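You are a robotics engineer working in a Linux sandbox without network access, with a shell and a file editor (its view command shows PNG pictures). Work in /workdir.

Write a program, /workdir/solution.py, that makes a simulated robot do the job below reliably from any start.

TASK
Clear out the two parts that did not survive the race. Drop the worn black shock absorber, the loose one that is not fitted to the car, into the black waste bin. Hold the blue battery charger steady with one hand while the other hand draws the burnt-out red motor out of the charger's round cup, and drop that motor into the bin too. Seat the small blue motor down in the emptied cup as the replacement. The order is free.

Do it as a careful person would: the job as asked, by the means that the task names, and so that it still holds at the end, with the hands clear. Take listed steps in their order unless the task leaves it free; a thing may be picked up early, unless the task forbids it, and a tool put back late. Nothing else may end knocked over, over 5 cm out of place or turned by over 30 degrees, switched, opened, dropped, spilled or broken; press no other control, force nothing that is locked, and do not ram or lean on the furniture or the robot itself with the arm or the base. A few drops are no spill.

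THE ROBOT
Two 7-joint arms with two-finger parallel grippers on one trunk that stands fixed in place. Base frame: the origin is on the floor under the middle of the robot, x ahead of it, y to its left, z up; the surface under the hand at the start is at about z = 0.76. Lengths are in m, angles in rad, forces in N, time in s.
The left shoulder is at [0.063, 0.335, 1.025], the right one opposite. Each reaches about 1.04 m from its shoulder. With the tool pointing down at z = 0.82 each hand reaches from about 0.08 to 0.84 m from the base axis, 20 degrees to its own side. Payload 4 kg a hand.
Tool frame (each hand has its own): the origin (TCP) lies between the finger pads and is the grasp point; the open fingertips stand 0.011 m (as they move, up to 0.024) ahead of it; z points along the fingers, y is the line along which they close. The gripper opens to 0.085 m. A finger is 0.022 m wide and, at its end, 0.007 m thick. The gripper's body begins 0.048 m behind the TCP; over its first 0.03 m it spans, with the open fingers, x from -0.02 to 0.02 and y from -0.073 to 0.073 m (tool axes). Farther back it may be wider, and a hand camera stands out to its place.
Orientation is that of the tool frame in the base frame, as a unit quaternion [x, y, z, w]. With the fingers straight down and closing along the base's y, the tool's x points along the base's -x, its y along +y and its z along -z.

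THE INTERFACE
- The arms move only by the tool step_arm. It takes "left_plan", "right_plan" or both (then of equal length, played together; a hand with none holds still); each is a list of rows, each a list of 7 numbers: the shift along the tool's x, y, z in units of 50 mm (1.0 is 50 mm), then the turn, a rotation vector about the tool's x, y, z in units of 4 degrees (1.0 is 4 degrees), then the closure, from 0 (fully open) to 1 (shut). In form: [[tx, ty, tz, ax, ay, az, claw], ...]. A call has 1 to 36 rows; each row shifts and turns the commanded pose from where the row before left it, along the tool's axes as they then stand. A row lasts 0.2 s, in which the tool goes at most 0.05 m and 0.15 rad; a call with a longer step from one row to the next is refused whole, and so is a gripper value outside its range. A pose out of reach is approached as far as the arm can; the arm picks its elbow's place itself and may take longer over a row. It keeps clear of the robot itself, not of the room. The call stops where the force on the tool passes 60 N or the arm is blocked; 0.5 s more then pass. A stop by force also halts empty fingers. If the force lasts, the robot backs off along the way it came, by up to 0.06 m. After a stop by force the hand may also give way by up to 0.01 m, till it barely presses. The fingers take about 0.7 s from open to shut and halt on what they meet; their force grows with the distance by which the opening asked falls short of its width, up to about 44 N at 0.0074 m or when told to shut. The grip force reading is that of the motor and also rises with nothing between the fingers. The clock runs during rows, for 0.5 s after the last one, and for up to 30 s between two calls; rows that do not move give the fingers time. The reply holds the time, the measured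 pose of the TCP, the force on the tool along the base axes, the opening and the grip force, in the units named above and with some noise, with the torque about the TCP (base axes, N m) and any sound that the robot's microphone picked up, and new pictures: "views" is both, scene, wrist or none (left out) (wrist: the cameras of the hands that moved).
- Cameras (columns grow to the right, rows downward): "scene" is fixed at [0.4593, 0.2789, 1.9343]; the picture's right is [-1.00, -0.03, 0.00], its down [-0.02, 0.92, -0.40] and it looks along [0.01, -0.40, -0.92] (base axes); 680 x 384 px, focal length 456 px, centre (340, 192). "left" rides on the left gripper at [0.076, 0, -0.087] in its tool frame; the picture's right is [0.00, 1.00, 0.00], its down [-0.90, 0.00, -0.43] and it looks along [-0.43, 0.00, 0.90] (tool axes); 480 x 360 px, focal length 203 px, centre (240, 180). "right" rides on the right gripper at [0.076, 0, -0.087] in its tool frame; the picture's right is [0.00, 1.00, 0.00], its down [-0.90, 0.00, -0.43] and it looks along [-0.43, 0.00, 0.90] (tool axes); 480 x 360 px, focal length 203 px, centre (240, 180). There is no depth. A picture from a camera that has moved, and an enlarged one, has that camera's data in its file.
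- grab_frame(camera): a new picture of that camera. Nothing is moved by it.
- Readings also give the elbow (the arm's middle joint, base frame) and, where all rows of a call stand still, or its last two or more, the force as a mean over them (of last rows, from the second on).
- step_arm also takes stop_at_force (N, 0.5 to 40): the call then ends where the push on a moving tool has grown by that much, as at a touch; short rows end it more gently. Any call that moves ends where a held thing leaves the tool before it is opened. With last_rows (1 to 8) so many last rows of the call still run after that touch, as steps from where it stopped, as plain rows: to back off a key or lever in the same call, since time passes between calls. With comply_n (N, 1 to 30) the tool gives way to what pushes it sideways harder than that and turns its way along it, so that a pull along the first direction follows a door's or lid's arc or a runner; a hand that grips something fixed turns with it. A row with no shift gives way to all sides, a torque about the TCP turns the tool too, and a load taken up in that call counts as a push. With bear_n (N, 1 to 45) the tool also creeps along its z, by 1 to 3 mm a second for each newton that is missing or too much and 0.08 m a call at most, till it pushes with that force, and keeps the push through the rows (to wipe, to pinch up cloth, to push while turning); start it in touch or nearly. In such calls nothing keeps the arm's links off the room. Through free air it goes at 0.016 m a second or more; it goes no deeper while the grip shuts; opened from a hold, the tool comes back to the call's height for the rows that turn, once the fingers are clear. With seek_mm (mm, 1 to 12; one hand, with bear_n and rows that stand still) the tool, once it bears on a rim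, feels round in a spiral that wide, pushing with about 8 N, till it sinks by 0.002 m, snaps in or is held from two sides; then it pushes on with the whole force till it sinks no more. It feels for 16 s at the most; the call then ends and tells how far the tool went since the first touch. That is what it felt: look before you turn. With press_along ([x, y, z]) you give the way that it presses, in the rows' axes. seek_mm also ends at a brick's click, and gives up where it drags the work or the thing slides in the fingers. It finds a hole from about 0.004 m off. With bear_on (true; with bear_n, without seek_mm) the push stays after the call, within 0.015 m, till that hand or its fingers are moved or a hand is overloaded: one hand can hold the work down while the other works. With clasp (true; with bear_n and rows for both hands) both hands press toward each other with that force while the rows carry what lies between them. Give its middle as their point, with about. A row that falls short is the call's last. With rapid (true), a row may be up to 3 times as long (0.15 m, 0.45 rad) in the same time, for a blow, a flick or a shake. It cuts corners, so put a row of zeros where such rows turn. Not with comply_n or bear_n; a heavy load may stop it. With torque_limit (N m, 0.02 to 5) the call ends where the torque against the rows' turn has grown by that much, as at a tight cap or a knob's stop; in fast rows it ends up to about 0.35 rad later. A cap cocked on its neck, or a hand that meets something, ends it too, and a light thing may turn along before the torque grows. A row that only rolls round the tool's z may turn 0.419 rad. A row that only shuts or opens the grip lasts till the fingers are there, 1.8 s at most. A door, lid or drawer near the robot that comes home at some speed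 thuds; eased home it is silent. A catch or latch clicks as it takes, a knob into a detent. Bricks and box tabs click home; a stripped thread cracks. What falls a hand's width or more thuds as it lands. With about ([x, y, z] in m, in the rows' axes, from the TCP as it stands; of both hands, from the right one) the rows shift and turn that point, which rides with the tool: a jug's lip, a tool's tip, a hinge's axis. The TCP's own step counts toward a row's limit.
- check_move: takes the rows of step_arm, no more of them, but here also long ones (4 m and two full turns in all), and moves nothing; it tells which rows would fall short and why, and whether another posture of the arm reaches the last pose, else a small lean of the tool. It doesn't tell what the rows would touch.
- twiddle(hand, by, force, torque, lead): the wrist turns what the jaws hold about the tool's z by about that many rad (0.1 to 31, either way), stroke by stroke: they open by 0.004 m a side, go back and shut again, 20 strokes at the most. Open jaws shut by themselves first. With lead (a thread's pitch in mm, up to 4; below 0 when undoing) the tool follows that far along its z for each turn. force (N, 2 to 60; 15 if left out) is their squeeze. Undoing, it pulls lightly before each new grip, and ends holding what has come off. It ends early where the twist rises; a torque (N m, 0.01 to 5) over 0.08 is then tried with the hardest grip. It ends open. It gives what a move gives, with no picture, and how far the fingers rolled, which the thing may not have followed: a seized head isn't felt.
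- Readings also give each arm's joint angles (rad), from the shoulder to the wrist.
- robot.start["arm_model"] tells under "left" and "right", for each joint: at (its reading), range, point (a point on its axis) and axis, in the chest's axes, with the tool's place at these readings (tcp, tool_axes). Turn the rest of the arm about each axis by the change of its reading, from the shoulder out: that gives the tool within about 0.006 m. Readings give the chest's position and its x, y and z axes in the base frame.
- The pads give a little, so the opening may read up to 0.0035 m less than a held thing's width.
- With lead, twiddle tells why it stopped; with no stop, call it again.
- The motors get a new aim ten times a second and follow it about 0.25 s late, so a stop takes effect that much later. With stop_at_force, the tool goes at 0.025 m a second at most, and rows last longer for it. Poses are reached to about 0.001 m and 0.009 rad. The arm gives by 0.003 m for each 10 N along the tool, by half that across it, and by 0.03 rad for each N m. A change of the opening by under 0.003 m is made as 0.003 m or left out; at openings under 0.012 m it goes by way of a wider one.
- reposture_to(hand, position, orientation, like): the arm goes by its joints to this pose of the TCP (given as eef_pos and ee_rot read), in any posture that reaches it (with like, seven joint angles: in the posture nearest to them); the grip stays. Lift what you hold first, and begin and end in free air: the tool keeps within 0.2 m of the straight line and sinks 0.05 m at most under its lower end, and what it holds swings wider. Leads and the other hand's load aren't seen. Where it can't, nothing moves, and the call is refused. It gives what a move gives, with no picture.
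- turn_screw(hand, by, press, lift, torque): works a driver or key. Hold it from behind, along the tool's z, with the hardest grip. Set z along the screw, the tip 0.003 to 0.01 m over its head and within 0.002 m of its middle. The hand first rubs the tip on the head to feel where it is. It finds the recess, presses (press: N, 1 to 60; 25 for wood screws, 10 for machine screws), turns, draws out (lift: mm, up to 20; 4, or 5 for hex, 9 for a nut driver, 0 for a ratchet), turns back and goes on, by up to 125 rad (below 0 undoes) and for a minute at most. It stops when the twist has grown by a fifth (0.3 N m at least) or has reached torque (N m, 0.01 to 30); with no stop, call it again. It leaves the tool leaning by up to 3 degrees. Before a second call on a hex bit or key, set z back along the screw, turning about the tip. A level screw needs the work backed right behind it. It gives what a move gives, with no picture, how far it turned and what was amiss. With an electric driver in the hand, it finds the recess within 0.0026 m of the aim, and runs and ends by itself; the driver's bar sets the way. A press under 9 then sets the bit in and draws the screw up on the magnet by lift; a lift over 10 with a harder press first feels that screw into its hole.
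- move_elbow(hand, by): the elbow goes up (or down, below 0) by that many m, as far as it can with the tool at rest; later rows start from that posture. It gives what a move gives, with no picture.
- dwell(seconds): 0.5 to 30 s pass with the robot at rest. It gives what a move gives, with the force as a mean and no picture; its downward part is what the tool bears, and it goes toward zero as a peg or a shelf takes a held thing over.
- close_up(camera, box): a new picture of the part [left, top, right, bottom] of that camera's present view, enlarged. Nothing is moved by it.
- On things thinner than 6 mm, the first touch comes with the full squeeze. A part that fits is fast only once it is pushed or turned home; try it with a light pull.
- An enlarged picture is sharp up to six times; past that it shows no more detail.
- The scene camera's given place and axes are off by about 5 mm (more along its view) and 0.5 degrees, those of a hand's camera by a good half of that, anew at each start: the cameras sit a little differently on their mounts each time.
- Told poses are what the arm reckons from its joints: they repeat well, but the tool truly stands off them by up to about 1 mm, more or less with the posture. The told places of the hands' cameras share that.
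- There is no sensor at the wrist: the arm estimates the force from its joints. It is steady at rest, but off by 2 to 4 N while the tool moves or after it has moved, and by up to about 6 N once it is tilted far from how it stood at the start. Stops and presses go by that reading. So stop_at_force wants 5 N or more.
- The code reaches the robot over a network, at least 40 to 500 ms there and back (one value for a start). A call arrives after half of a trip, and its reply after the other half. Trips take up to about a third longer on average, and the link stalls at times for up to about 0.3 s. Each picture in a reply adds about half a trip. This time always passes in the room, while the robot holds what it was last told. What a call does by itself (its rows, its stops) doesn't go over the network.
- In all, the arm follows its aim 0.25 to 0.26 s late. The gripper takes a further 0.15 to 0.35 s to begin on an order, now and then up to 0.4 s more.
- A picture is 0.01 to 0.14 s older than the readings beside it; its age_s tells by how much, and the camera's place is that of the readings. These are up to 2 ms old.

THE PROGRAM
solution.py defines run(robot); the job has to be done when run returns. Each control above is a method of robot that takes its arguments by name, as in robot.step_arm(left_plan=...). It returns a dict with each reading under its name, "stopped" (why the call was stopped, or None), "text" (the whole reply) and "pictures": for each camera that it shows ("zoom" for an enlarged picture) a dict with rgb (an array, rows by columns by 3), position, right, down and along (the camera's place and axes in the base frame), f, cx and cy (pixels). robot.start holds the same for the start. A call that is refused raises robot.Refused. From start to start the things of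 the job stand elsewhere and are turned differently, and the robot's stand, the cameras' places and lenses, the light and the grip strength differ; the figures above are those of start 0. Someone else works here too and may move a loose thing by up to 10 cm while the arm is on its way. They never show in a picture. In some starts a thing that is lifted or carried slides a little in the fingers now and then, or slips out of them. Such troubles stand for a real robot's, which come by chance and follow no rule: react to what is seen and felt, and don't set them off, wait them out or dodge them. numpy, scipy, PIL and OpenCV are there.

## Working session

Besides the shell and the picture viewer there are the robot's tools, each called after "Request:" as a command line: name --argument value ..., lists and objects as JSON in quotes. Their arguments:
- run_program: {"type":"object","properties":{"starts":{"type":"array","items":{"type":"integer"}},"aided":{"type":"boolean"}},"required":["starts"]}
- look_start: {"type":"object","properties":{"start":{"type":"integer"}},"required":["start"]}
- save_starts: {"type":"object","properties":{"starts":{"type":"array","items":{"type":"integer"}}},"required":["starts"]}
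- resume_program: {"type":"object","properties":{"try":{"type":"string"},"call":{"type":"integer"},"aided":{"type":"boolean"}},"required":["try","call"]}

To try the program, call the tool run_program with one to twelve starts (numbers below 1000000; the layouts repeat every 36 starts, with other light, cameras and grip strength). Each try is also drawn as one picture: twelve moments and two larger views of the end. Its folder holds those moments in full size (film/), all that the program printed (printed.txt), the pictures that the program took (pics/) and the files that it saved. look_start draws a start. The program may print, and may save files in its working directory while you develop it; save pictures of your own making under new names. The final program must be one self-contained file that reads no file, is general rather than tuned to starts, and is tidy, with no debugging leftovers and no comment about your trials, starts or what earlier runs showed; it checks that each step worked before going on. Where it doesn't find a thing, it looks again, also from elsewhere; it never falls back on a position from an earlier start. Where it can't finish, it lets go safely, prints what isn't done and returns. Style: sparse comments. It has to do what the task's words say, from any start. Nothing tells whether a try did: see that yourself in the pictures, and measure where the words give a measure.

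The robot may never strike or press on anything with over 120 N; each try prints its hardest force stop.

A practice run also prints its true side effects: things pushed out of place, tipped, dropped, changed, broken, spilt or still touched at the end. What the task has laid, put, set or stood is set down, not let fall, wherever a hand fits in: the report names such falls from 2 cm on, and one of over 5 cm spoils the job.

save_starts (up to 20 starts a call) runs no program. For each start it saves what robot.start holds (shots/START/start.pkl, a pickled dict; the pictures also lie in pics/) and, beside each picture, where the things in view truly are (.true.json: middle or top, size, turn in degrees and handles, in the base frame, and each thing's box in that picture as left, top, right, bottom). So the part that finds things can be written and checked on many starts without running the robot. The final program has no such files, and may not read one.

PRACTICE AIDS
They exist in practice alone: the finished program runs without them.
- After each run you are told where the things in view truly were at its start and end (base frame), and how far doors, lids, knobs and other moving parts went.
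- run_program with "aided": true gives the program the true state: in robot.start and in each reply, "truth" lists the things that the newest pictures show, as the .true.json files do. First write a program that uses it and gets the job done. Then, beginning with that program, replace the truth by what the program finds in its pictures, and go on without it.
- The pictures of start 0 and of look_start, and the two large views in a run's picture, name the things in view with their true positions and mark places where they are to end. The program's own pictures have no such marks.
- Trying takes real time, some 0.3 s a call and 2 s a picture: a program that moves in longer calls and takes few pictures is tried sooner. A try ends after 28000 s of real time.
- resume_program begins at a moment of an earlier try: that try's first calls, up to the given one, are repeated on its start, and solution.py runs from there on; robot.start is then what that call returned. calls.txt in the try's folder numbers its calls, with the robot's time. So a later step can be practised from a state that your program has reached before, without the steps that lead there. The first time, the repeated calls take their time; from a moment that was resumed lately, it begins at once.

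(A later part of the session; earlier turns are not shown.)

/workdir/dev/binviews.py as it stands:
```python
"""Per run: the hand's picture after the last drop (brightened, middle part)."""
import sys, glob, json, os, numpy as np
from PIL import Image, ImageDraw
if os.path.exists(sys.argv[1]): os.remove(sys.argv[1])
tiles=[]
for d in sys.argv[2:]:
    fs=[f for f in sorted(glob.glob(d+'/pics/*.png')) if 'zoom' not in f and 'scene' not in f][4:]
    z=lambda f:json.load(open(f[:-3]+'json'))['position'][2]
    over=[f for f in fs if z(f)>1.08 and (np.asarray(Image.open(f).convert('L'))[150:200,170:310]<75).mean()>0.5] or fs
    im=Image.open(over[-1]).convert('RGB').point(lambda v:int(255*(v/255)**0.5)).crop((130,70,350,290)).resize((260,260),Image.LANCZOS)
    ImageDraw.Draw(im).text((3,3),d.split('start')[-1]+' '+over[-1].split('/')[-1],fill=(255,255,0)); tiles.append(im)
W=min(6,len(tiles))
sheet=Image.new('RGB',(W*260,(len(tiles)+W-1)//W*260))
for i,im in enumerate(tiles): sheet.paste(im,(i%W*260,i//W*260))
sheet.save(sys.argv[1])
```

Request:
run_program --starts '[25418,438269,311336,931763,92858,358793,965432,370427,881162,778925,275828,149111]'

```text
start 25418: the program ran to its end; ended at 197 s after 96 calls; force stops 0; side effects: none; picture: runs/083_start25418/film.png
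truly, at the start (base frame, m): shock absorber middle [0.834, -0.028, 0.781], turned -90.0 degrees; waste bin middle [0.317, -0.235, 0.895], turned -164.0 degrees; battery charger middle [0.464, 0.124, 0.79], turned -157.0 degrees; electric motor middle [0.405, 0.123, 0.829], turned -157.0 degrees; electric motor middle [0.877, 0.17, 0.8], turned -43.0 degrees; charger motor cup top [0.405, 0.123, 0.802], turned -157.0 degrees; charger start key middle [0.438, 0.173, 0.802], slid to -0.0 (shut 0.0, open 0.002); charger mode dial middle [0.484, 0.191, 0.81], turned to 0.0 degrees (shut 0.0, open 120.0); charger plug middle [0.462, -0.033, 0.781], turned -90.0 degrees
truly, at the end (base frame, m): waste bin middle [0.317, -0.236, 0.895], turned -164.0 degrees; battery charger middle [0.464, 0.124, 0.79], turned -157.0 degrees; electric motor middle [0.405, 0.122, 0.829], turned -118.0 degrees; charger motor cup top [0.405, 0.123, 0.802], turned -157.0 degrees; spray bottle trigger middle [0.835, -0.472, 0.985], turned to -0.0 degrees (shut 0.0, open 20.0); oil bottle cap middle [0.755, -0.48, 0.863], turned -90.0 degrees; drive pins drawer middle [0.93, 0.563, 1.008], slid to 0.0 (shut 0.0, open 0.125); upper wheel nuts drawer middle [0.93, 0.466, 1.008], slid to 0.0 (shut 0.0, open 0.125); upper screws drawer middle [0.93, 0.66, 1.008], slid to 0.0 (shut 0.0, open 0.125); upper washers drawer middle [0.93, 0.369, 1.008], slid to 0.0 (shut 0.0, open 0.125); measuring cup middle [0.67, -0.475, 0.79], turned -90.0 degrees; battery pack middle [0.575, -0.51, 0.771], turned -87.0 degrees; shock oil bottle middle [0.755, -0.48, 0.814], turned -90.0 degrees; shocks drawer middle [0.93, 0.563, 0.935], slid to 0.0 (shut 0.0, open 0.125); sponge middle [0.59, 0.43, 0.776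]; lower wheel nuts drawer middle [0.93, 0.466, 0.935], slid to 0.0 (shut 0.0, open 0.125)
truly, parts that move: charger start key slides from 0 (shut) to 2 (open) mm: -0 at the start, -0 to -0 on the way, -0 at the end; charger mode dial turns from 0 (shut) to 120 (open) degrees: 0 at the start, 0 to 0 on the way, 0 at the end; motor shaft turns from 0 (shut) to 360 (open) degrees: -0 at the start, -0.2 to -0 on the way, -0 at the end; front right car wheel turns from 0 (shut) to 360 (open) degrees: -0 at the start, -0 to -0 on the way, -0 at the end; front suspension arm turns from 0 (shut) to 6 (open) degrees: -0 at the start, -0 to -0 on the way, -0 at the end; motor shaft turns from 0 (shut) to 360 (open) degrees: 0 at the start, 0 to 0 on the way, 0 at the end; motor shaft turns from 0 (shut) to 360 (open) degrees: -0 at the start, -0 to -0 on the way, -0 at the end; front left car wheel turns from 0 (shut) to 360 (open) degrees: -0 at the start, -0 to -0 on the way, -0 at the end
Done: the shock absorber and the red motor are in the bin, and the blue motor is in the cup.

start 438269: the program ran to its end; ended at 296 s after 116 calls; force stops 0; side effects: none; picture: runs/083_start438269/film.png
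truly, at the start (base frame, m): shock absorber middle [0.834, -0.178, 0.781], turned -90.0 degrees; waste bin middle [0.324, -0.306, 0.895], turned 156.0 degrees; battery charger middle [0.601, -0.013, 0.79], turned 131.0 degrees; electric motor middle [0.582, 0.043, 0.829], turned 131.0 degrees; electric motor middle [0.961, 0.116, 0.8], turned 144.0 degrees; charger motor cup top [0.582, 0.043, 0.802], turned 131.0 degrees
truly, at the end (base frame, m): shock absorber middle [0.314, -0.279, 0.772], turned 117.0 degrees; waste bin middle [0.313, -0.299, 0.895], turned 157.0 degrees; battery charger middle [0.601, -0.013, 0.79], turned 131.0 degrees; electric motor middle [0.353, -0.33, 0.782], turned 56.0 degrees; electric motor middle [0.582, 0.045, 0.829], turned 114.0 degrees; charger motor cup top [0.582, 0.043, 0.802], turned 131.0 degrees; motor shaft middle [0.582, 0.045, 0.836], turned to -0.0 degrees (shut 0.0, open 360.0); upper washers drawer middle [0.93, 0.22, 1.008], slid to 0.0 (shut 0.0, open 0.125); charger start key middle [0.639, 0.027, 0.802], slid to -0.0 (shut 0.0, open 0.002); charger mode dial middle [0.671, -0.012, 0.81], turned to 0.0 degrees (shut 0.0, open 120.0); upper wheel nuts drawer middle [0.93, 0.317, 1.008], slid to 0.0 (shut 0.0, open 0.125); lower washers drawer middle [0.93, 0.22, 0.935], slid to 0.0 (shut 0.0, open 0.125); sponge middle [0.59, 0.28, 0.776]
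truly, parts that move: charger mode dial turns from 0 (shut) to 120 (open) degrees: 0 at the start, 0 to 0 on the way, 0 at the end; charger start key slides from 0 (shut) to 2 (open) mm: -0 at the start, -0 to -0 on the way, -0 at the end; lower washers drawer slides from 0 (shut) to 125 (open) mm: 0 at the start, 0 to 0 on the way, 0 at the end; motor shaft turns from 0 (shut) to 360 (open) degrees: -0 at the start, -0 to -0 on the way, -0 at the end; front right car wheel turns from 0 (shut) to 360 (open) degrees: -0 at the start, -0 to -0 on the way, -0 at the end; right steering hub turns from -18 (shut) to 18 (open) degrees: -0 at the start, -0 to -0 on the way, -0 at the end; left steering hub turns from -18 (shut) to 18 (open) degrees: -0 at the start, -0 to -0 on the way, -0 at the end; front left car wheel turns from 0 (shut) to 360 (open) degrees: -0 at the start, -0 to -0 on the way, -0 at the end
Done: the shock absorber and the red motor are in the bin, and the blue motor is in the cup.

start 311336: the program ran to its end; ended at 216 s after 108 calls; force stops 0; side effects: none; picture: runs/083_start311336/film.png
truly, at the start (base frame, m): shock absorber middle [0.516, 0.028, 0.781], turned 90.0 degrees; waste bin middle [0.947, 0.228, 0.895], turned -104.0 degrees; battery charger middle [0.749, -0.161, 0.79], turned 135.0 degrees; electric motor middle [0.726, -0.107, 0.829], turned 135.0 degrees; electric motor middle [0.408, -0.275, 0.8], turned 28.0 degrees; charger motor cup top [0.726, -0.107, 0.802], turned 135.0 degrees; upper washers drawer middle [0.42, -0.369, 1.008], slid to 0.0 (shut 0.0, open 0.125); lower washers drawer middle [0.42, -0.369, 0.935], slid to 0.0 (shut 0.0, open 0.125); upper wheel nuts drawer middle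 [0.42, -0.466, 1.008], slid to 0.0 (shut 0.0, open 0.125); hex driver middle [0.363, -0.139, 0.849], turned 86.0 degrees; hex driver middle [0.365, -0.119, 0.849], turned 86.0 degrees; hex driver middle [0.367, -0.099, 0.849], turned 86.0 degrees; hex driver middle [0.368, -0.078, 0.849], turned 86.0 degrees; hex driver middle [0.373, -0.017, 0.849], turned 86.0 degrees; hex driver middle [0.37, -0.058, 0.849], turned 86.0 degrees; hex driver middle [0.371, -0.038, 0.849], turned 86.0 degrees
truly, at the end (base frame, m): waste bin middle [0.945, 0.233, 0.895], turned -104.0 degrees; battery charger middle [0.749, -0.161, 0.79], turned 135.0 degrees; electric motor middle [0.992, 0.265, 0.782], turned 155.0 degrees; electric motor middle [0.726, -0.109, 0.829], turned 113.0 degrees; charger motor cup top [0.726, -0.107, 0.802], turned 135.0 degrees; upper washers drawer middle [0.42, -0.369, 1.008], slid to 0.0 (shut 0.0, open 0.125)
truly, parts that move: upper washers drawer slides from 0 (shut) to 125 (open) mm: 0 at the start, 0 to 0 on the way, 0 at the end; lower washers drawer slides from 0 (shut) to 125 (open) mm: 0 at the start, 0 to 0 on the way, 0 at the end; upper wheel nuts drawer slides from 0 (shut) to 125 (open) mm: 0 at the start, 0 to 0 on the way, 0 at the end; charger mode dial turns from 0 (shut) to 120 (open) degrees: 0 at the start, 0 to 0 on the way, 0 at the end; charger start key slides from 0 (shut) to 2 (open) mm: -0 at the start, -0 to -0 on the way, -0 at the end; upper bearings drawer slides from 0 (shut) to 125 (open) mm: 0 at the start, 0 to 0 on the way, 0 at the end; motor shaft turns from 0 (shut) to 360 (open) degrees: 0 at the start, -15.5 to 0 on the way, 0 at the end; front right car wheel turns from 0 (shut) to 360 (open) degrees: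 -0 at the start, -0 to -0 on the way, -0 at the end
Done: the shock absorber and the red motor are in the bin, and the blue motor is in the cup.

start 931763: the program ran to its end; ended at 258 s after 136 calls; force stops 0; side effects: none; picture: runs/083_start931763/film.png
truly, at the start (base frame, m): shock absorber middle [0.884, -0.078, 0.781], turned -90.0 degrees; waste bin middle [0.393, -0.214, 0.895], turned 35.0 degrees; battery charger middle [0.593, 0.116, 0.79], turned -50.0 degrees; electric motor middle [0.611, 0.06, 0.829], turned -50.0 degrees; electric motor middle [0.86, 0.194, 0.8], turned -19.0 degrees; charger motor cup top [0.611, 0.06, 0.802], turned -50.0 degrees; charger mode dial middle [0.523, 0.116, 0.81], turned to 0.0 degrees (shut 0.0, open 120.0)
truly, at the end (base frame, m): shock absorber middle [0.347, -0.192, 0.772], turned -146.0 degrees; waste bin middle [0.394, -0.214, 0.895], turned 35.0 degrees; battery charger middle [0.593, 0.116, 0.79], turned -50.0 degrees; electric motor middle [0.456, -0.231, 0.793], turned -24.0 degrees; electric motor middle [0.611, 0.06, 0.829], turned -20.0 degrees; charger motor cup top [0.611, 0.06, 0.802], turned -50.0 degrees; motor shaft middle [0.611, 0.06, 0.836], turned to 0.0 degrees (shut 0.0, open 360.0); charger mode dial middle [0.523, 0.116, 0.81], turned to 0.0 degrees (shut 0.0, open 120.0); charger start key middle [0.554, 0.077, 0.802], slid to -0.0 (shut 0.0, open 0.002)
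truly, parts that move: charger mode dial turns from 0 (shut) to 120 (open) degrees: 0 at the start, 0 to 0 on the way, 0 at the end; lower washers drawer slides from 0 (shut) to 125 (open) mm: 0 at the start, 0 to 0 on the way, 0 at the end; upper washers drawer slides from 0 (shut) to 125 (open) mm: 0 at the start, 0 to 0 on the way, 0 at the end; upper bearings drawer slides from 0 (shut) to 125 (open) mm: 0 at the start, 0 to 0 on the way, 0 at the end; lower bearings drawer slides from 0 (shut) to 125 (open) mm: 0 at the start, 0 to 0 on the way, 0 at the end; lower wheel nuts drawer slides from 0 (shut) to 125 (open) mm: 0 at the start, 0 to 0 on the way, 0 at the end; motor shaft turns from 0 (shut) to 360 (open) degrees: -0 at the start, -0 to 4 on the way, 0 at the end; charger start key slides from 0 (shut) to 2 (open) mm: -0 at the start, -0 to -0 on the way, -0 at the end
Done: the shock absorber and the red motor are in the bin, and the blue motor is in the cup.

start 92858: the program ran to its end; ended at 190 s after 104 calls; force stops 0; side effects: none; picture: runs/083_start92858/film.png
truly, at the start (base frame, m): shock absorber middle [0.834, -0.128, 0.781], turned -90.0 degrees; waste bin middle [0.318, -0.157, 0.895], turned -116.0 degrees; battery charger middle [0.475, 0.121, 0.79], turned -95.0 degrees; electric motor middle [0.448, 0.068, 0.829], turned -95.0 degrees; electric motor middle [0.815, 0.158, 0.8], turned 116.0 degrees; charger motor cup top [0.448, 0.068, 0.802], turned -95.0 degrees
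truly, at the end (base frame, m): shock absorber middle [0.369, -0.136, 0.772], turned 1.0 degrees; waste bin middle [0.318, -0.158, 0.895], turned -116.0 degrees; battery charger middle [0.475, 0.121, 0.79], turned -95.0 degrees; electric motor middle [0.301, -0.204, 0.782], turned -167.0 degrees; electric motor middle [0.449, 0.069, 0.829], turned 116.0 degrees; charger motor cup top [0.448, 0.068, 0.802], turned -95.0 degrees; motor shaft middle [0.449, 0.069, 0.836], turned to -0.0 degrees (shut 0.0, open 360.0); upper washers drawer middle [0.93, 0.269, 1.008], slid to 0.0 (shut 0.0, open 0.125); charger mode dial middle [0.426, 0.171, 0.81], turned to 0.0 degrees (shut 0.0, open 120.0); charger start key middle [0.42, 0.121, 0.802], slid to -0.0 (shut 0.0, open 0.002); charger plug middle [0.559, -0.005, 0.781], turned -89.0 degrees
truly, parts that move: lower washers drawer slides from 0 (shut) to 125 (open) mm: 0 at the start, 0 to 0 on the way, 0 at the end; upper washers drawer slides from 0 (shut) to 125 (open) mm: 0 at the start, 0 to 0 on the way, 0 at the end; upper bearings drawer slides from 0 (shut) to 125 (open) mm: 0 at the start, 0 to 0 on the way, 0 at the end; lower bearings drawer slides from 0 (shut) to 125 (open) mm: 0 at the start, 0 to 0 on the way, 0 at the end; lower wheel nuts drawer slides from 0 (shut) to 125 (open) mm: 0 at the start, 0 to 0 on the way, 0 at the end; motor shaft turns from 0 (shut) to 360 (open) degrees: 0 at the start, 0 to 0.6 on the way, -0 at the end; charger mode dial turns from 0 (shut) to 120 (open) degrees: 0 at the start, 0 to 0 on the way, 0 at the end; charger start key slides from 0 (shut) to 2 (open) mm: -0 at the start, -0 to -0 on the way, -0 at the end
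Done: the shock absorber and the red motor are in the bin, and the blue motor is in the cup.

start 358793: the program ran to its end; ended at 231 s after 112 calls; force stops 0; side effects: none; picture: runs/083_start358793/film.png
truly, at the start (base frame, m): shock absorber middle [0.516, 0.128, 0.781], turned 90.0 degrees; waste bin middle [0.957, 0.159, 0.895], turned -30.0 degrees; battery charger middle [0.7, -0.08, 0.79], turned 90.0 degrees; electric motor middle [0.722, -0.025, 0.829], turned 90.0 degrees; electric motor middle [0.369, -0.178, 0.8], turned -167.0 degrees; charger motor cup top [0.722, -0.025, 0.802], turned 90.0 degrees; upper washers drawer middle [0.42, -0.269, 1.008], slid to 0.0 (shut 0.0, open 0.125); upper wheel nuts drawer middle [0.42, -0.366, 1.008], slid to 0.0 (shut 0.0, open 0.125); lower washers drawer middle [0.42, -0.269, 0.935], slid to 0.0 (shut 0.0, open 0.125); lower wheel nuts drawer middle [0.42, -0.366, 0.935], slid to 0.0 (shut 0.0, open 0.125); drive pins drawer middle [0.42, -0.463, 1.008], slid to 0.0 (shut 0.0, open 0.125); upper bearings drawer middle [0.42, -0.269, 0.862], slid to 0.0 (shut 0.0, open 0.125); upper spur gears drawer middle [0.42, -0.366, 0.862], slid to 0.0 (shut 0.0, open 0.125); shocks drawer middle [0.42, -0.463, 0.935], slid to 0.0 (shut 0.0, open 0.125); hex driver middle [0.363, -0.039, 0.849], turned 85.0 degrees; hex driver middle [0.365, -0.019, 0.849], turned 85.0 degrees
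truly, at the end (base frame, m): shock absorber middle [0.972, 0.137, 0.772], turned 92.0 degrees; waste bin middle [0.96, 0.149, 0.895], turned -32.0 degrees; battery charger middle [0.7, -0.08, 0.79], turned 90.0 degrees; electric motor middle [1.008, 0.118, 0.782], turned -25.0 degrees; electric motor middle [0.723, -0.025, 0.829], turned -69.0 degrees; upper wheel nuts drawer middle [0.42, -0.366, 1.008], slid to 0.0 (shut 0.0, open 0.125); upper washers drawer middle [0.42, -0.269, 1.008], slid to 0.0 (shut 0.0, open 0.125); drive pins drawer middle [0.42, -0.463, 1.008], slid to 0.0 (shut 0.0, open 0.125)
truly, parts that move: upper washers drawer slides from 0 (shut) to 125 (open) mm: 0 at the start, 0 to 0 on the way, 0 at the end; upper wheel nuts drawer slides from 0 (shut) to 125 (open) mm: 0 at the start, 0 to 0 on the way, 0 at the end; lower washers drawer slides from 0 (shut) to 125 (open) mm: 0 at the start, 0 to 0 on the way, 0 at the end; lower wheel nuts drawer slides from 0 (shut) to 125 (open) mm: 0 at the start, 0 to 0 on the way, 0 at the end; drive pins drawer slides from 0 (shut) to 125 (open) mm: 0 at the start, 0 to 0 on the way, 0 at the end; upper bearings drawer slides from 0 (shut) to 125 (open) mm: 0 at the start, 0 to 0 on the way, 0 at the end; upper spur gears drawer slides from 0 (shut) to 125 (open) mm: 0 at the start, 0 to 0 on the way, 0 at the end; shocks drawer slides from 0 (shut) to 125 (open) mm: 0 at the start, 0 to 0 on the way, 0 at the end
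Done: the shock absorber and the red motor are in the bin, and the blue motor is in the cup.

start 965432: the program ran to its end; ended at 265 s after 124 calls; force stops 0; side effects: none; picture: runs/083_start965432/film.png
truly, at the start (base frame, m): shock absorber middle [0.834, -0.128, 0.781], turned -90.0 degrees; waste bin middle [0.407, -0.223, 0.895], turned -116.0 degrees; battery charger middle [0.514, 0.046, 0.79], turned -180.0 degrees; electric motor middle [0.459, 0.068, 0.829], turned -180.0 degrees; electric motor middle [0.948, 0.14, 0.8], turned -78.0 degrees; charger motor cup top [0.459, 0.068, 0.802], turned -180.0 degrees; charger start key middle [0.509, 0.101, 0.802], slid to -0.0 (shut 0.0, open 0.002)
truly, at the end (base frame, m): shock absorber middle [0.404, -0.19, 0.772], turned 66.0 degrees; waste bin middle [0.406, -0.223, 0.895], turned -116.0 degrees; battery charger middle [0.514, 0.046, 0.79], turned -180.0 degrees; electric motor middle [0.359, -0.2, 0.782], turned -118.0 degrees; electric motor middle [0.46, 0.067, 0.829], turned -53.0 degrees; charger mode dial middle [0.559, 0.1, 0.81], turned to 0.0 degrees (shut 0.0, open 120.0); motor shaft middle [0.46, 0.067, 0.836], turned to -0.0 degrees (shut 0.0, open 360.0); spray bottle trigger middle [0.835, -0.572, 0.985], turned to -0.0 degrees (shut 0.0, open 20.0); charger start key middle [0.509, 0.101, 0.802], slid to -0.0 (shut 0.0, open 0.002); upper washers drawer middle [0.93, 0.269, 1.008], slid to 0.0 (shut 0.0, open 0.125); lower washers drawer middle [0.93, 0.269, 0.935], slid to 0.0 (shut 0.0, open 0.125)
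truly, parts that move: charger start key slides from 0 (shut) to 2 (open) mm: -0 at the start, -0 to -0 on the way, -0 at the end; lower washers drawer slides from 0 (shut) to 125 (open) mm: 0 at the start, 0 to 0 on the way, 0 at the end; motor shaft turns from 0 (shut) to 360 (open) degrees: -0 at the start, -0 to 0.4 on the way, -0 at the end; charger mode dial turns from 0 (shut) to 120 (open) degrees: 0 at the start, 0 to 0 on the way, 0 at the end; motor shaft turns from 0 (shut) to 360 (open) degrees: 0 at the start, 0 to 0 on the way, -0 at the end; motor shaft turns from 0 (shut) to 360 (open) degrees: -0 at the start, -0 to -0 on the way, -0 at the end; front right car wheel turns from 0 (shut) to 360 (open) degrees: -0 at the start, -0 to -0 on the way, -0 at the end; front suspension arm turns from 0 (shut) to 6 (open) degrees: -0 at the start, -0 to -0 on the way, -0 at the end
Done: the shock absorber and the red motor are in the bin, and the blue motor is in the cup.

start 370427: the program ran to its end; ended at 253 s after 142 calls; force stops 0; side effects: none; picture: runs/083_start370427/film.png
truly, at the start (base frame, m): shock absorber middle [0.884, -0.128, 0.781], turned -90.0 degrees; waste bin middle [0.369, -0.281, 0.895], turned 20.0 degrees; battery charger middle [0.6, 0.036, 0.79], turned -107.0 degrees; electric motor middle [0.563, -0.01, 0.829], turned -107.0 degrees; electric motor middle [0.857, 0.106, 0.8], turned 171.0 degrees; charger motor cup top [0.563, -0.01, 0.802], turned -107.0 degrees
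truly, at the end (base frame, m): waste bin middle [0.369, -0.283, 0.895], turned 20.0 degrees; battery charger middle [0.6, 0.036, 0.79], turned -107.0 degrees; electric motor middle [0.563, -0.01, 0.829], turned -176.0 degrees; charger motor cup top [0.563, -0.01, 0.802], turned -107.0 degrees; motor shaft middle [0.563, -0.01, 0.836], turned to 0.0 degrees (shut 0.0, open 360.0); charger mode dial middle [0.562, 0.095, 0.81], turned to 0.0 degrees (shut 0.0, open 120.0); charger start key middle [0.546, 0.047, 0.802], slid to -0.0 (shut 0.0, open 0.002); front right car wheel middle [0.706, -0.227, 0.793], turned to -0.0 degrees (shut 0.0, open 360.0); battery charger cord middle [0.75, -0.031, 0.796]; front suspension arm middle [0.701, -0.262, 0.782], turned to -0.0 degrees (shut 0.0, open 6.0)
truly, parts that move: lower washers drawer slides from 0 (shut) to 125 (open) mm: 0 at the start, 0 to 0 on the way, 0 at the end; upper washers drawer slides from 0 (shut) to 125 (open) mm: 0 at the start, 0 to 0 on the way, 0 at the end; upper bearings drawer slides from 0 (shut) to 125 (open) mm: 0 at the start, 0 to 0 on the way, 0 at the end; lower bearings drawer slides from 0 (shut) to 125 (open) mm: 0 at the start, 0 to 0 on the way, 0 at the end; motor shaft turns from 0 (shut) to 360 (open) degrees: -0 at the start, -0 to 5.2 on the way, 0 at the end; charger mode dial turns from 0 (shut) to 120 (open) degrees: 0 at the start, 0 to 0 on the way, 0 at the end; charger start key slides from 0 (shut) to 2 (open) mm: -0 at the start, -0 to -0 on the way, -0 at the end; motor shaft turns from 0 (shut) to 360 (open) degrees: 0 at the start, 0 to 0 on the way, 0 at the end
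Done: the shock absorber and the red motor are in the bin, and the blue motor is in the cup.

start 881162: the program ran to its end; ended at 209 s after 100 calls; force stops 0; side effects: none; picture: runs/083_start881162/film.png
truly, at the start (base frame, m): shock absorber middle [0.834, -0.028, 0.781], turned -90.0 degrees; waste bin middle [0.423, -0.206, 0.895], turned 95.0 degrees; battery charger middle [0.45, 0.201, 0.79], turned 126.0 degrees; electric motor middle [0.436, 0.258, 0.829], turned 126.0 degrees; electric motor middle [0.966, 0.23, 0.8], turned 64.0 degrees; charger motor cup top [0.436, 0.259, 0.802], turned 126.0 degrees; charger plug middle [0.35, 0.131, 0.78], turned -113.0 degrees
truly, at the end (base frame, m): shock absorber middle [0.433, -0.262, 0.771], turned 112.0 degrees; waste bin middle [0.423, -0.205, 0.895], turned 95.0 degrees; battery charger middle [0.45, 0.201, 0.79], turned 126.0 degrees; electric motor middle [0.436, -0.15, 0.782], turned 168.0 degrees; electric motor middle [0.437, 0.26, 0.829], turned 149.0 degrees; charger mode dial middle [0.521, 0.196, 0.81], turned to 0.0 degrees (shut 0.0, open 120.0); motor shaft middle [0.437, 0.26, 0.836], turned to -0.0 degrees (shut 0.0, open 360.0); charger start key middle [0.492, 0.237, 0.802], slid to -0.0 (shut 0.0, open 0.002)
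truly, parts that move: charger mode dial turns from 0 (shut) to 120 (open) degrees: 0 at the start, 0 to 0 on the way, 0 at the end; charger start key slides from 0 (shut) to 2 (open) mm: -0 at the start, -0 to -0 on the way, -0 at the end; upper washers drawer slides from 0 (shut) to 125 (open) mm: 0 at the start, 0 to 0 on the way, 0 at the end; lower washers drawer slides from 0 (shut) to 125 (open) mm: 0 at the start, 0 to 0 on the way, 0 at the end; upper wheel nuts drawer slides from 0 (shut) to 125 (open) mm: 0 at the start, 0 to 0 on the way, 0 at the end; front right car wheel turns from 0 (shut) to 360 (open) degrees: -0 at the start, -0 to -0 on the way, -0 at the end; front suspension arm turns from 0 (shut) to 6 (open) degrees: -0 at the start, -0 to -0 on the way, -0 at the end; front suspension arm turns from 0 (shut) to 6 (open) degrees: -0 at the start, -0 to -0 on the way, -0 at the end
Done: the shock absorber and the red motor are in the bin, and the blue motor is in the cup.

start 778925: the program ran to its end; ended at 197 s after 102 calls; force stops 0; side effects: none; picture: runs/083_start778925/film.png
truly, at the start (base frame, m): shock absorber middle [0.834, 0.322, 0.781], turned -90.0 degrees; waste bin middle [0.292, 0.123, 0.895], turned 23.0 degrees; battery charger middle [0.625, 0.47, 0.79], turned 159.0 degrees; electric motor middle [0.581, 0.51, 0.829], turned 159.0 degrees; electric motor middle [0.987, 0.623, 0.8], turned -31.0 degrees; charger motor cup top [0.581, 0.51, 0.802], turned 159.0 degrees
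truly, at the end (base frame, m): waste bin middle [0.292, 0.123, 0.895], turned 23.0 degrees; battery charger middle [0.625, 0.469, 0.79], turned 159.0 degrees; electric motor middle [0.582, 0.511, 0.829], turned 35.0 degrees; charger motor cup top [0.582, 0.509, 0.802], turned 159.0 degrees; soldering heat dial middle [0.748, -0.48, 0.83], turned to 0.0 degrees (shut 0.0, open 270.0); soldering iron middle [0.6, -0.538, 0.794], turned -90.0 degrees; soldering iron rest middle [0.6, -0.57, 0.781], turned -90.0 degrees; solder reel middle [0.515, -0.506, 0.772], turned -90.0 degrees; soldering iron cord middle [0.647, -0.616, 0.769]; soldering station middle [0.77, -0.48, 0.791], turned -90.0 degrees; tyre warmer lid middle [0.798, -0.67, 0.831], turned to -0.0 degrees (shut 0.0, open 105.0)
truly, parts that move: charger mode dial turns from 0 (shut) to 120 (open) degrees: 0 at the start, 0 to 0 on the way, 0 at the end; front right car wheel turns from 0 (shut) to 360 (open) degrees: -0 at the start, -0 to -0 on the way, -0 at the end; front suspension arm turns from 0 (shut) to 6 (open) degrees: -0 at the start, -0 to -0 on the way, -0 at the end; motor shaft turns from 0 (shut) to 360 (open) degrees: -0 at the start, -0 to -0 on the way, -0 at the end; charger start key slides from 0 (shut) to 2 (open) mm: -0 at the start, -0 to -0 on the way, -0 at the end; right steering hub turns from -18 (shut) to 18 (open) degrees: -0 at the start, -0 to -0 on the way, -0 at the end; soldering heat dial turns from 0 (shut) to 270 (open) degrees: 0 at the start, 0 to 0 on the way, 0 at the end; tyre warmer lid turns from 0 (shut) to 105 (open) degrees: -0 at the start, -0 to -0 on the way, -0 at the end
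Done: the shock absorber and the red motor are in the bin, and the blue motor is in the cup.

start 275828: the program ran to its end; ended at 234 s after 103 calls; force stops 0; side effects: none; picture: runs/083_start275828/film.png
truly, at the start (base frame, m): shock absorber middle [0.834, -0.078, 0.781], turned -90.0 degrees; waste bin middle [0.345, -0.193, 0.895], turned -141.0 degrees; battery charger middle [0.483, 0.11, 0.79], turned -118.0 degrees; electric motor middle [0.438, 0.072, 0.829], turned -118.0 degrees; electric motor middle [0.902, 0.189, 0.8], turned -168.0 degrees; charger motor cup top [0.438, 0.072, 0.802], turned -118.0 degrees; charger mode dial middle [0.456, 0.175, 0.81], turned to 0.0 degrees (shut 0.0, open 120.0); charger start key middle [0.432, 0.131, 0.802], slid to -0.0 (shut 0.0, open 0.002)
truly, at the end (base frame, m): waste bin middle [0.345, -0.194, 0.895], turned -141.0 degrees; battery charger middle [0.483, 0.11, 0.79], turned -118.0 degrees; electric motor middle [0.438, 0.072, 0.829], turned -174.0 degrees; charger motor cup top [0.438, 0.072, 0.802], turned -118.0 degrees; spray bottle trigger middle [0.835, -0.522, 0.985], turned to -0.0 degrees (shut 0.0, open 20.0); oil bottle cap middle [0.755, -0.53, 0.863], turned -90.0 degrees; motor shaft middle [0.438, 0.072, 0.836], turned to -0.0 degrees (shut 0.0, open 360.0); charger mode dial middle [0.457, 0.175, 0.81], turned to 0.0 degrees (shut 0.0, open 120.0); measuring cup middle [0.67, -0.525, 0.79], turned -90.0 degrees; charger start key middle [0.432, 0.131, 0.802], slid to -0.0 (shut 0.0, open 0.002); upper washers drawer middle [0.93, 0.319, 1.008], slid to 0.0 (shut 0.0, open 0.125); shock oil bottle middle [0.755, -0.53, 0.814], turned -90.0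 degrees; battery pack middle [0.575, -0.56, 0.771], turned -87.0 degrees; battery pack middle [0.505, -0.57, 0.771], turned -94.0 degrees; spray bottle middle [0.872, -0.522, 0.895], turned 0.0 degrees
truly, parts that move: charger mode dial turns from 0 (shut) to 120 (open) degrees: 0 at the start, 0 to 0 on the way, 0 at the end; charger start key slides from 0 (shut) to 2 (open) mm: -0 at the start, -0 to -0 on the way, -0 at the end; lower washers drawer slides from 0 (shut) to 125 (open) mm: 0 at the start, 0 to 0 on the way, 0 at the end; motor shaft turns from 0 (shut) to 360 (open) degrees: 0 at the start, -0.5 to 0 on the way, -0 at the end; front right car wheel turns from 0 (shut) to 360 (open) degrees: -0 at the start, -0 to -0 on the way, -0 at the end; motor shaft turns from 0 (shut) to 360 (open) degrees: 0 at the start, 0 to 0 on the way, 0 at the end; motor shaft turns from 0 (shut) to 360 (open) degrees: 0 at the start, 0 to 0 on the way, 0 at the end; front suspension arm turns from 0 (shut) to 6 (open) degrees: -0 at the start, -0 to -0 on the way, -0 at the end
Done: the shock absorber and the red motor are in the bin, and the blue motor is in the cup.

start 149111: the program ran to its end; ended at 260 s after 139 calls; force stops 0; side effects: none; picture: runs/083_start149111/film.png
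truly, at the start (base frame, m): shock absorber middle [0.934, -0.078, 0.781], turned -90.0 degrees; waste bin middle [0.466, -0.209, 0.895], turned -72.0 degrees; battery charger middle [0.665, 0.076, 0.79], turned 8.0 degrees; electric motor middle [0.723, 0.062, 0.829], turned 8.0 degrees; electric motor middle [0.998, 0.159, 0.8], turned -22.0 degrees; charger motor cup top [0.723, 0.061, 0.802], turned 8.0 degrees
truly, at the end (base frame, m): shock absorber middle [0.424, -0.243, 0.772], turned 15.0 degrees; waste bin middle [0.465, -0.212, 0.895], turned -72.0 degrees; battery charger middle [0.665, 0.076, 0.79], turned 8.0 degrees; electric motor middle [0.449, -0.279, 0.791], turned -140.0 degrees; electric motor middle [0.723, 0.061, 0.829], turned -62.0 degrees; kitchen scale middle [0.42, -0.55, 0.769], turned -90.0 degrees
truly, parts that move: charger start key slides from 0 (shut) to 2 (open) mm: -0 at the start, -0 to -0 on the way, -0 at the end; motor shaft turns from 0 (shut) to 360 (open) degrees: -0 at the start, -0.2 to 0.8 on the way, -0 at the end; motor shaft turns from 0 (shut) to 360 (open) degrees: -0 at the start, -0 to -0 on the way, -0 at the end; motor shaft turns from 0 (shut) to 360 (open) degrees: 0 at the start, 0 to 0 on the way, 0 at the end; upper washers drawer slides from 0 (shut) to 125 (open) mm: 0 at the start, 0 to 0 on the way, 0 at the end; lower washers drawer slides from 0 (shut) to 125 (open) mm: 0 at the start, 0 to 0 on the way, 0 at the end; upper bearings drawer slides from 0 (shut) to 125 (open) mm: 0 at the start, 0 to 0 on the way, 0 at the end; charger mode dial turns from 0 (shut) to 120 (open) degrees: 0 at the start, 0 to 0 on the way, 0 at the end
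Done: the shock absorber and the red motor are in the bin, and the blue motor is in the cup.
```

```bash
cd /workdir/runs; python ../dev/binviews.py /workdir/v/x.png 083_start{25418,311336,370427,778925,275828}; for d in 083_*; do echo -n "${d#083_start}:$(grep -c dwell $d/calls.txt) "; done; echo; cat ../dev/binshift.py | head -20
```

```text
149111:1 25418:0 275828:0 311336:0 358793:0 370427:2 438269:0 778925:0 881162:0 92858:0 931763:2 965432:1 
"""Bin shift at each drop of the red motor, from the hand's pictures before and after."""
import sys, glob, json, numpy as np, cv2
sys.path.insert(0,'/workdir/dev')
import final_072 as S
def view(j):
    p=json.load(open(j)); p['rgb']=cv2.imread(j.replace('.json','.png'))[...,::-1]
    return S.View(p,np.array([200.,200,200]),np.array([[0,0,-5.0]]),np.array([0.01]))
out=[]
for d in sys.argv[1:]:
    hs=[f for f in sorted(glob.glob(d+'/pics/*.json')) if 'zoom' not in f and 'scene' not in f and 'true' not in f][4:]
    for a,b in zip(hs,hs[1:]):
        ja,jb=json.load(open(a)),json.load(open(b))
        if np.linalg.norm(np.subtract(ja['position'],jb['position']))>0.008 or ja['position'][2]<1.05: continue
        A=cv2.imread(a.replace('.json','.png'))
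        hsv=cv2.cvtColor(A,cv2.COLOR_BGR2HSV)[130:270,200:280]
        red=(((hsv[...,0]<8)|(hsv[...,0]>172))&(hsv[...,1]>120)&(hsv[...,2]>40)).mean()
        if red<0.05: continue
        al,dn=np.array(ja['along']),np.array(ja['down'])
        z=0.9*al-0.43*dn; x=-0.43*al-0.9*dn
        tcp=np.array(ja['position'])-0.076*x+0.087*z
```

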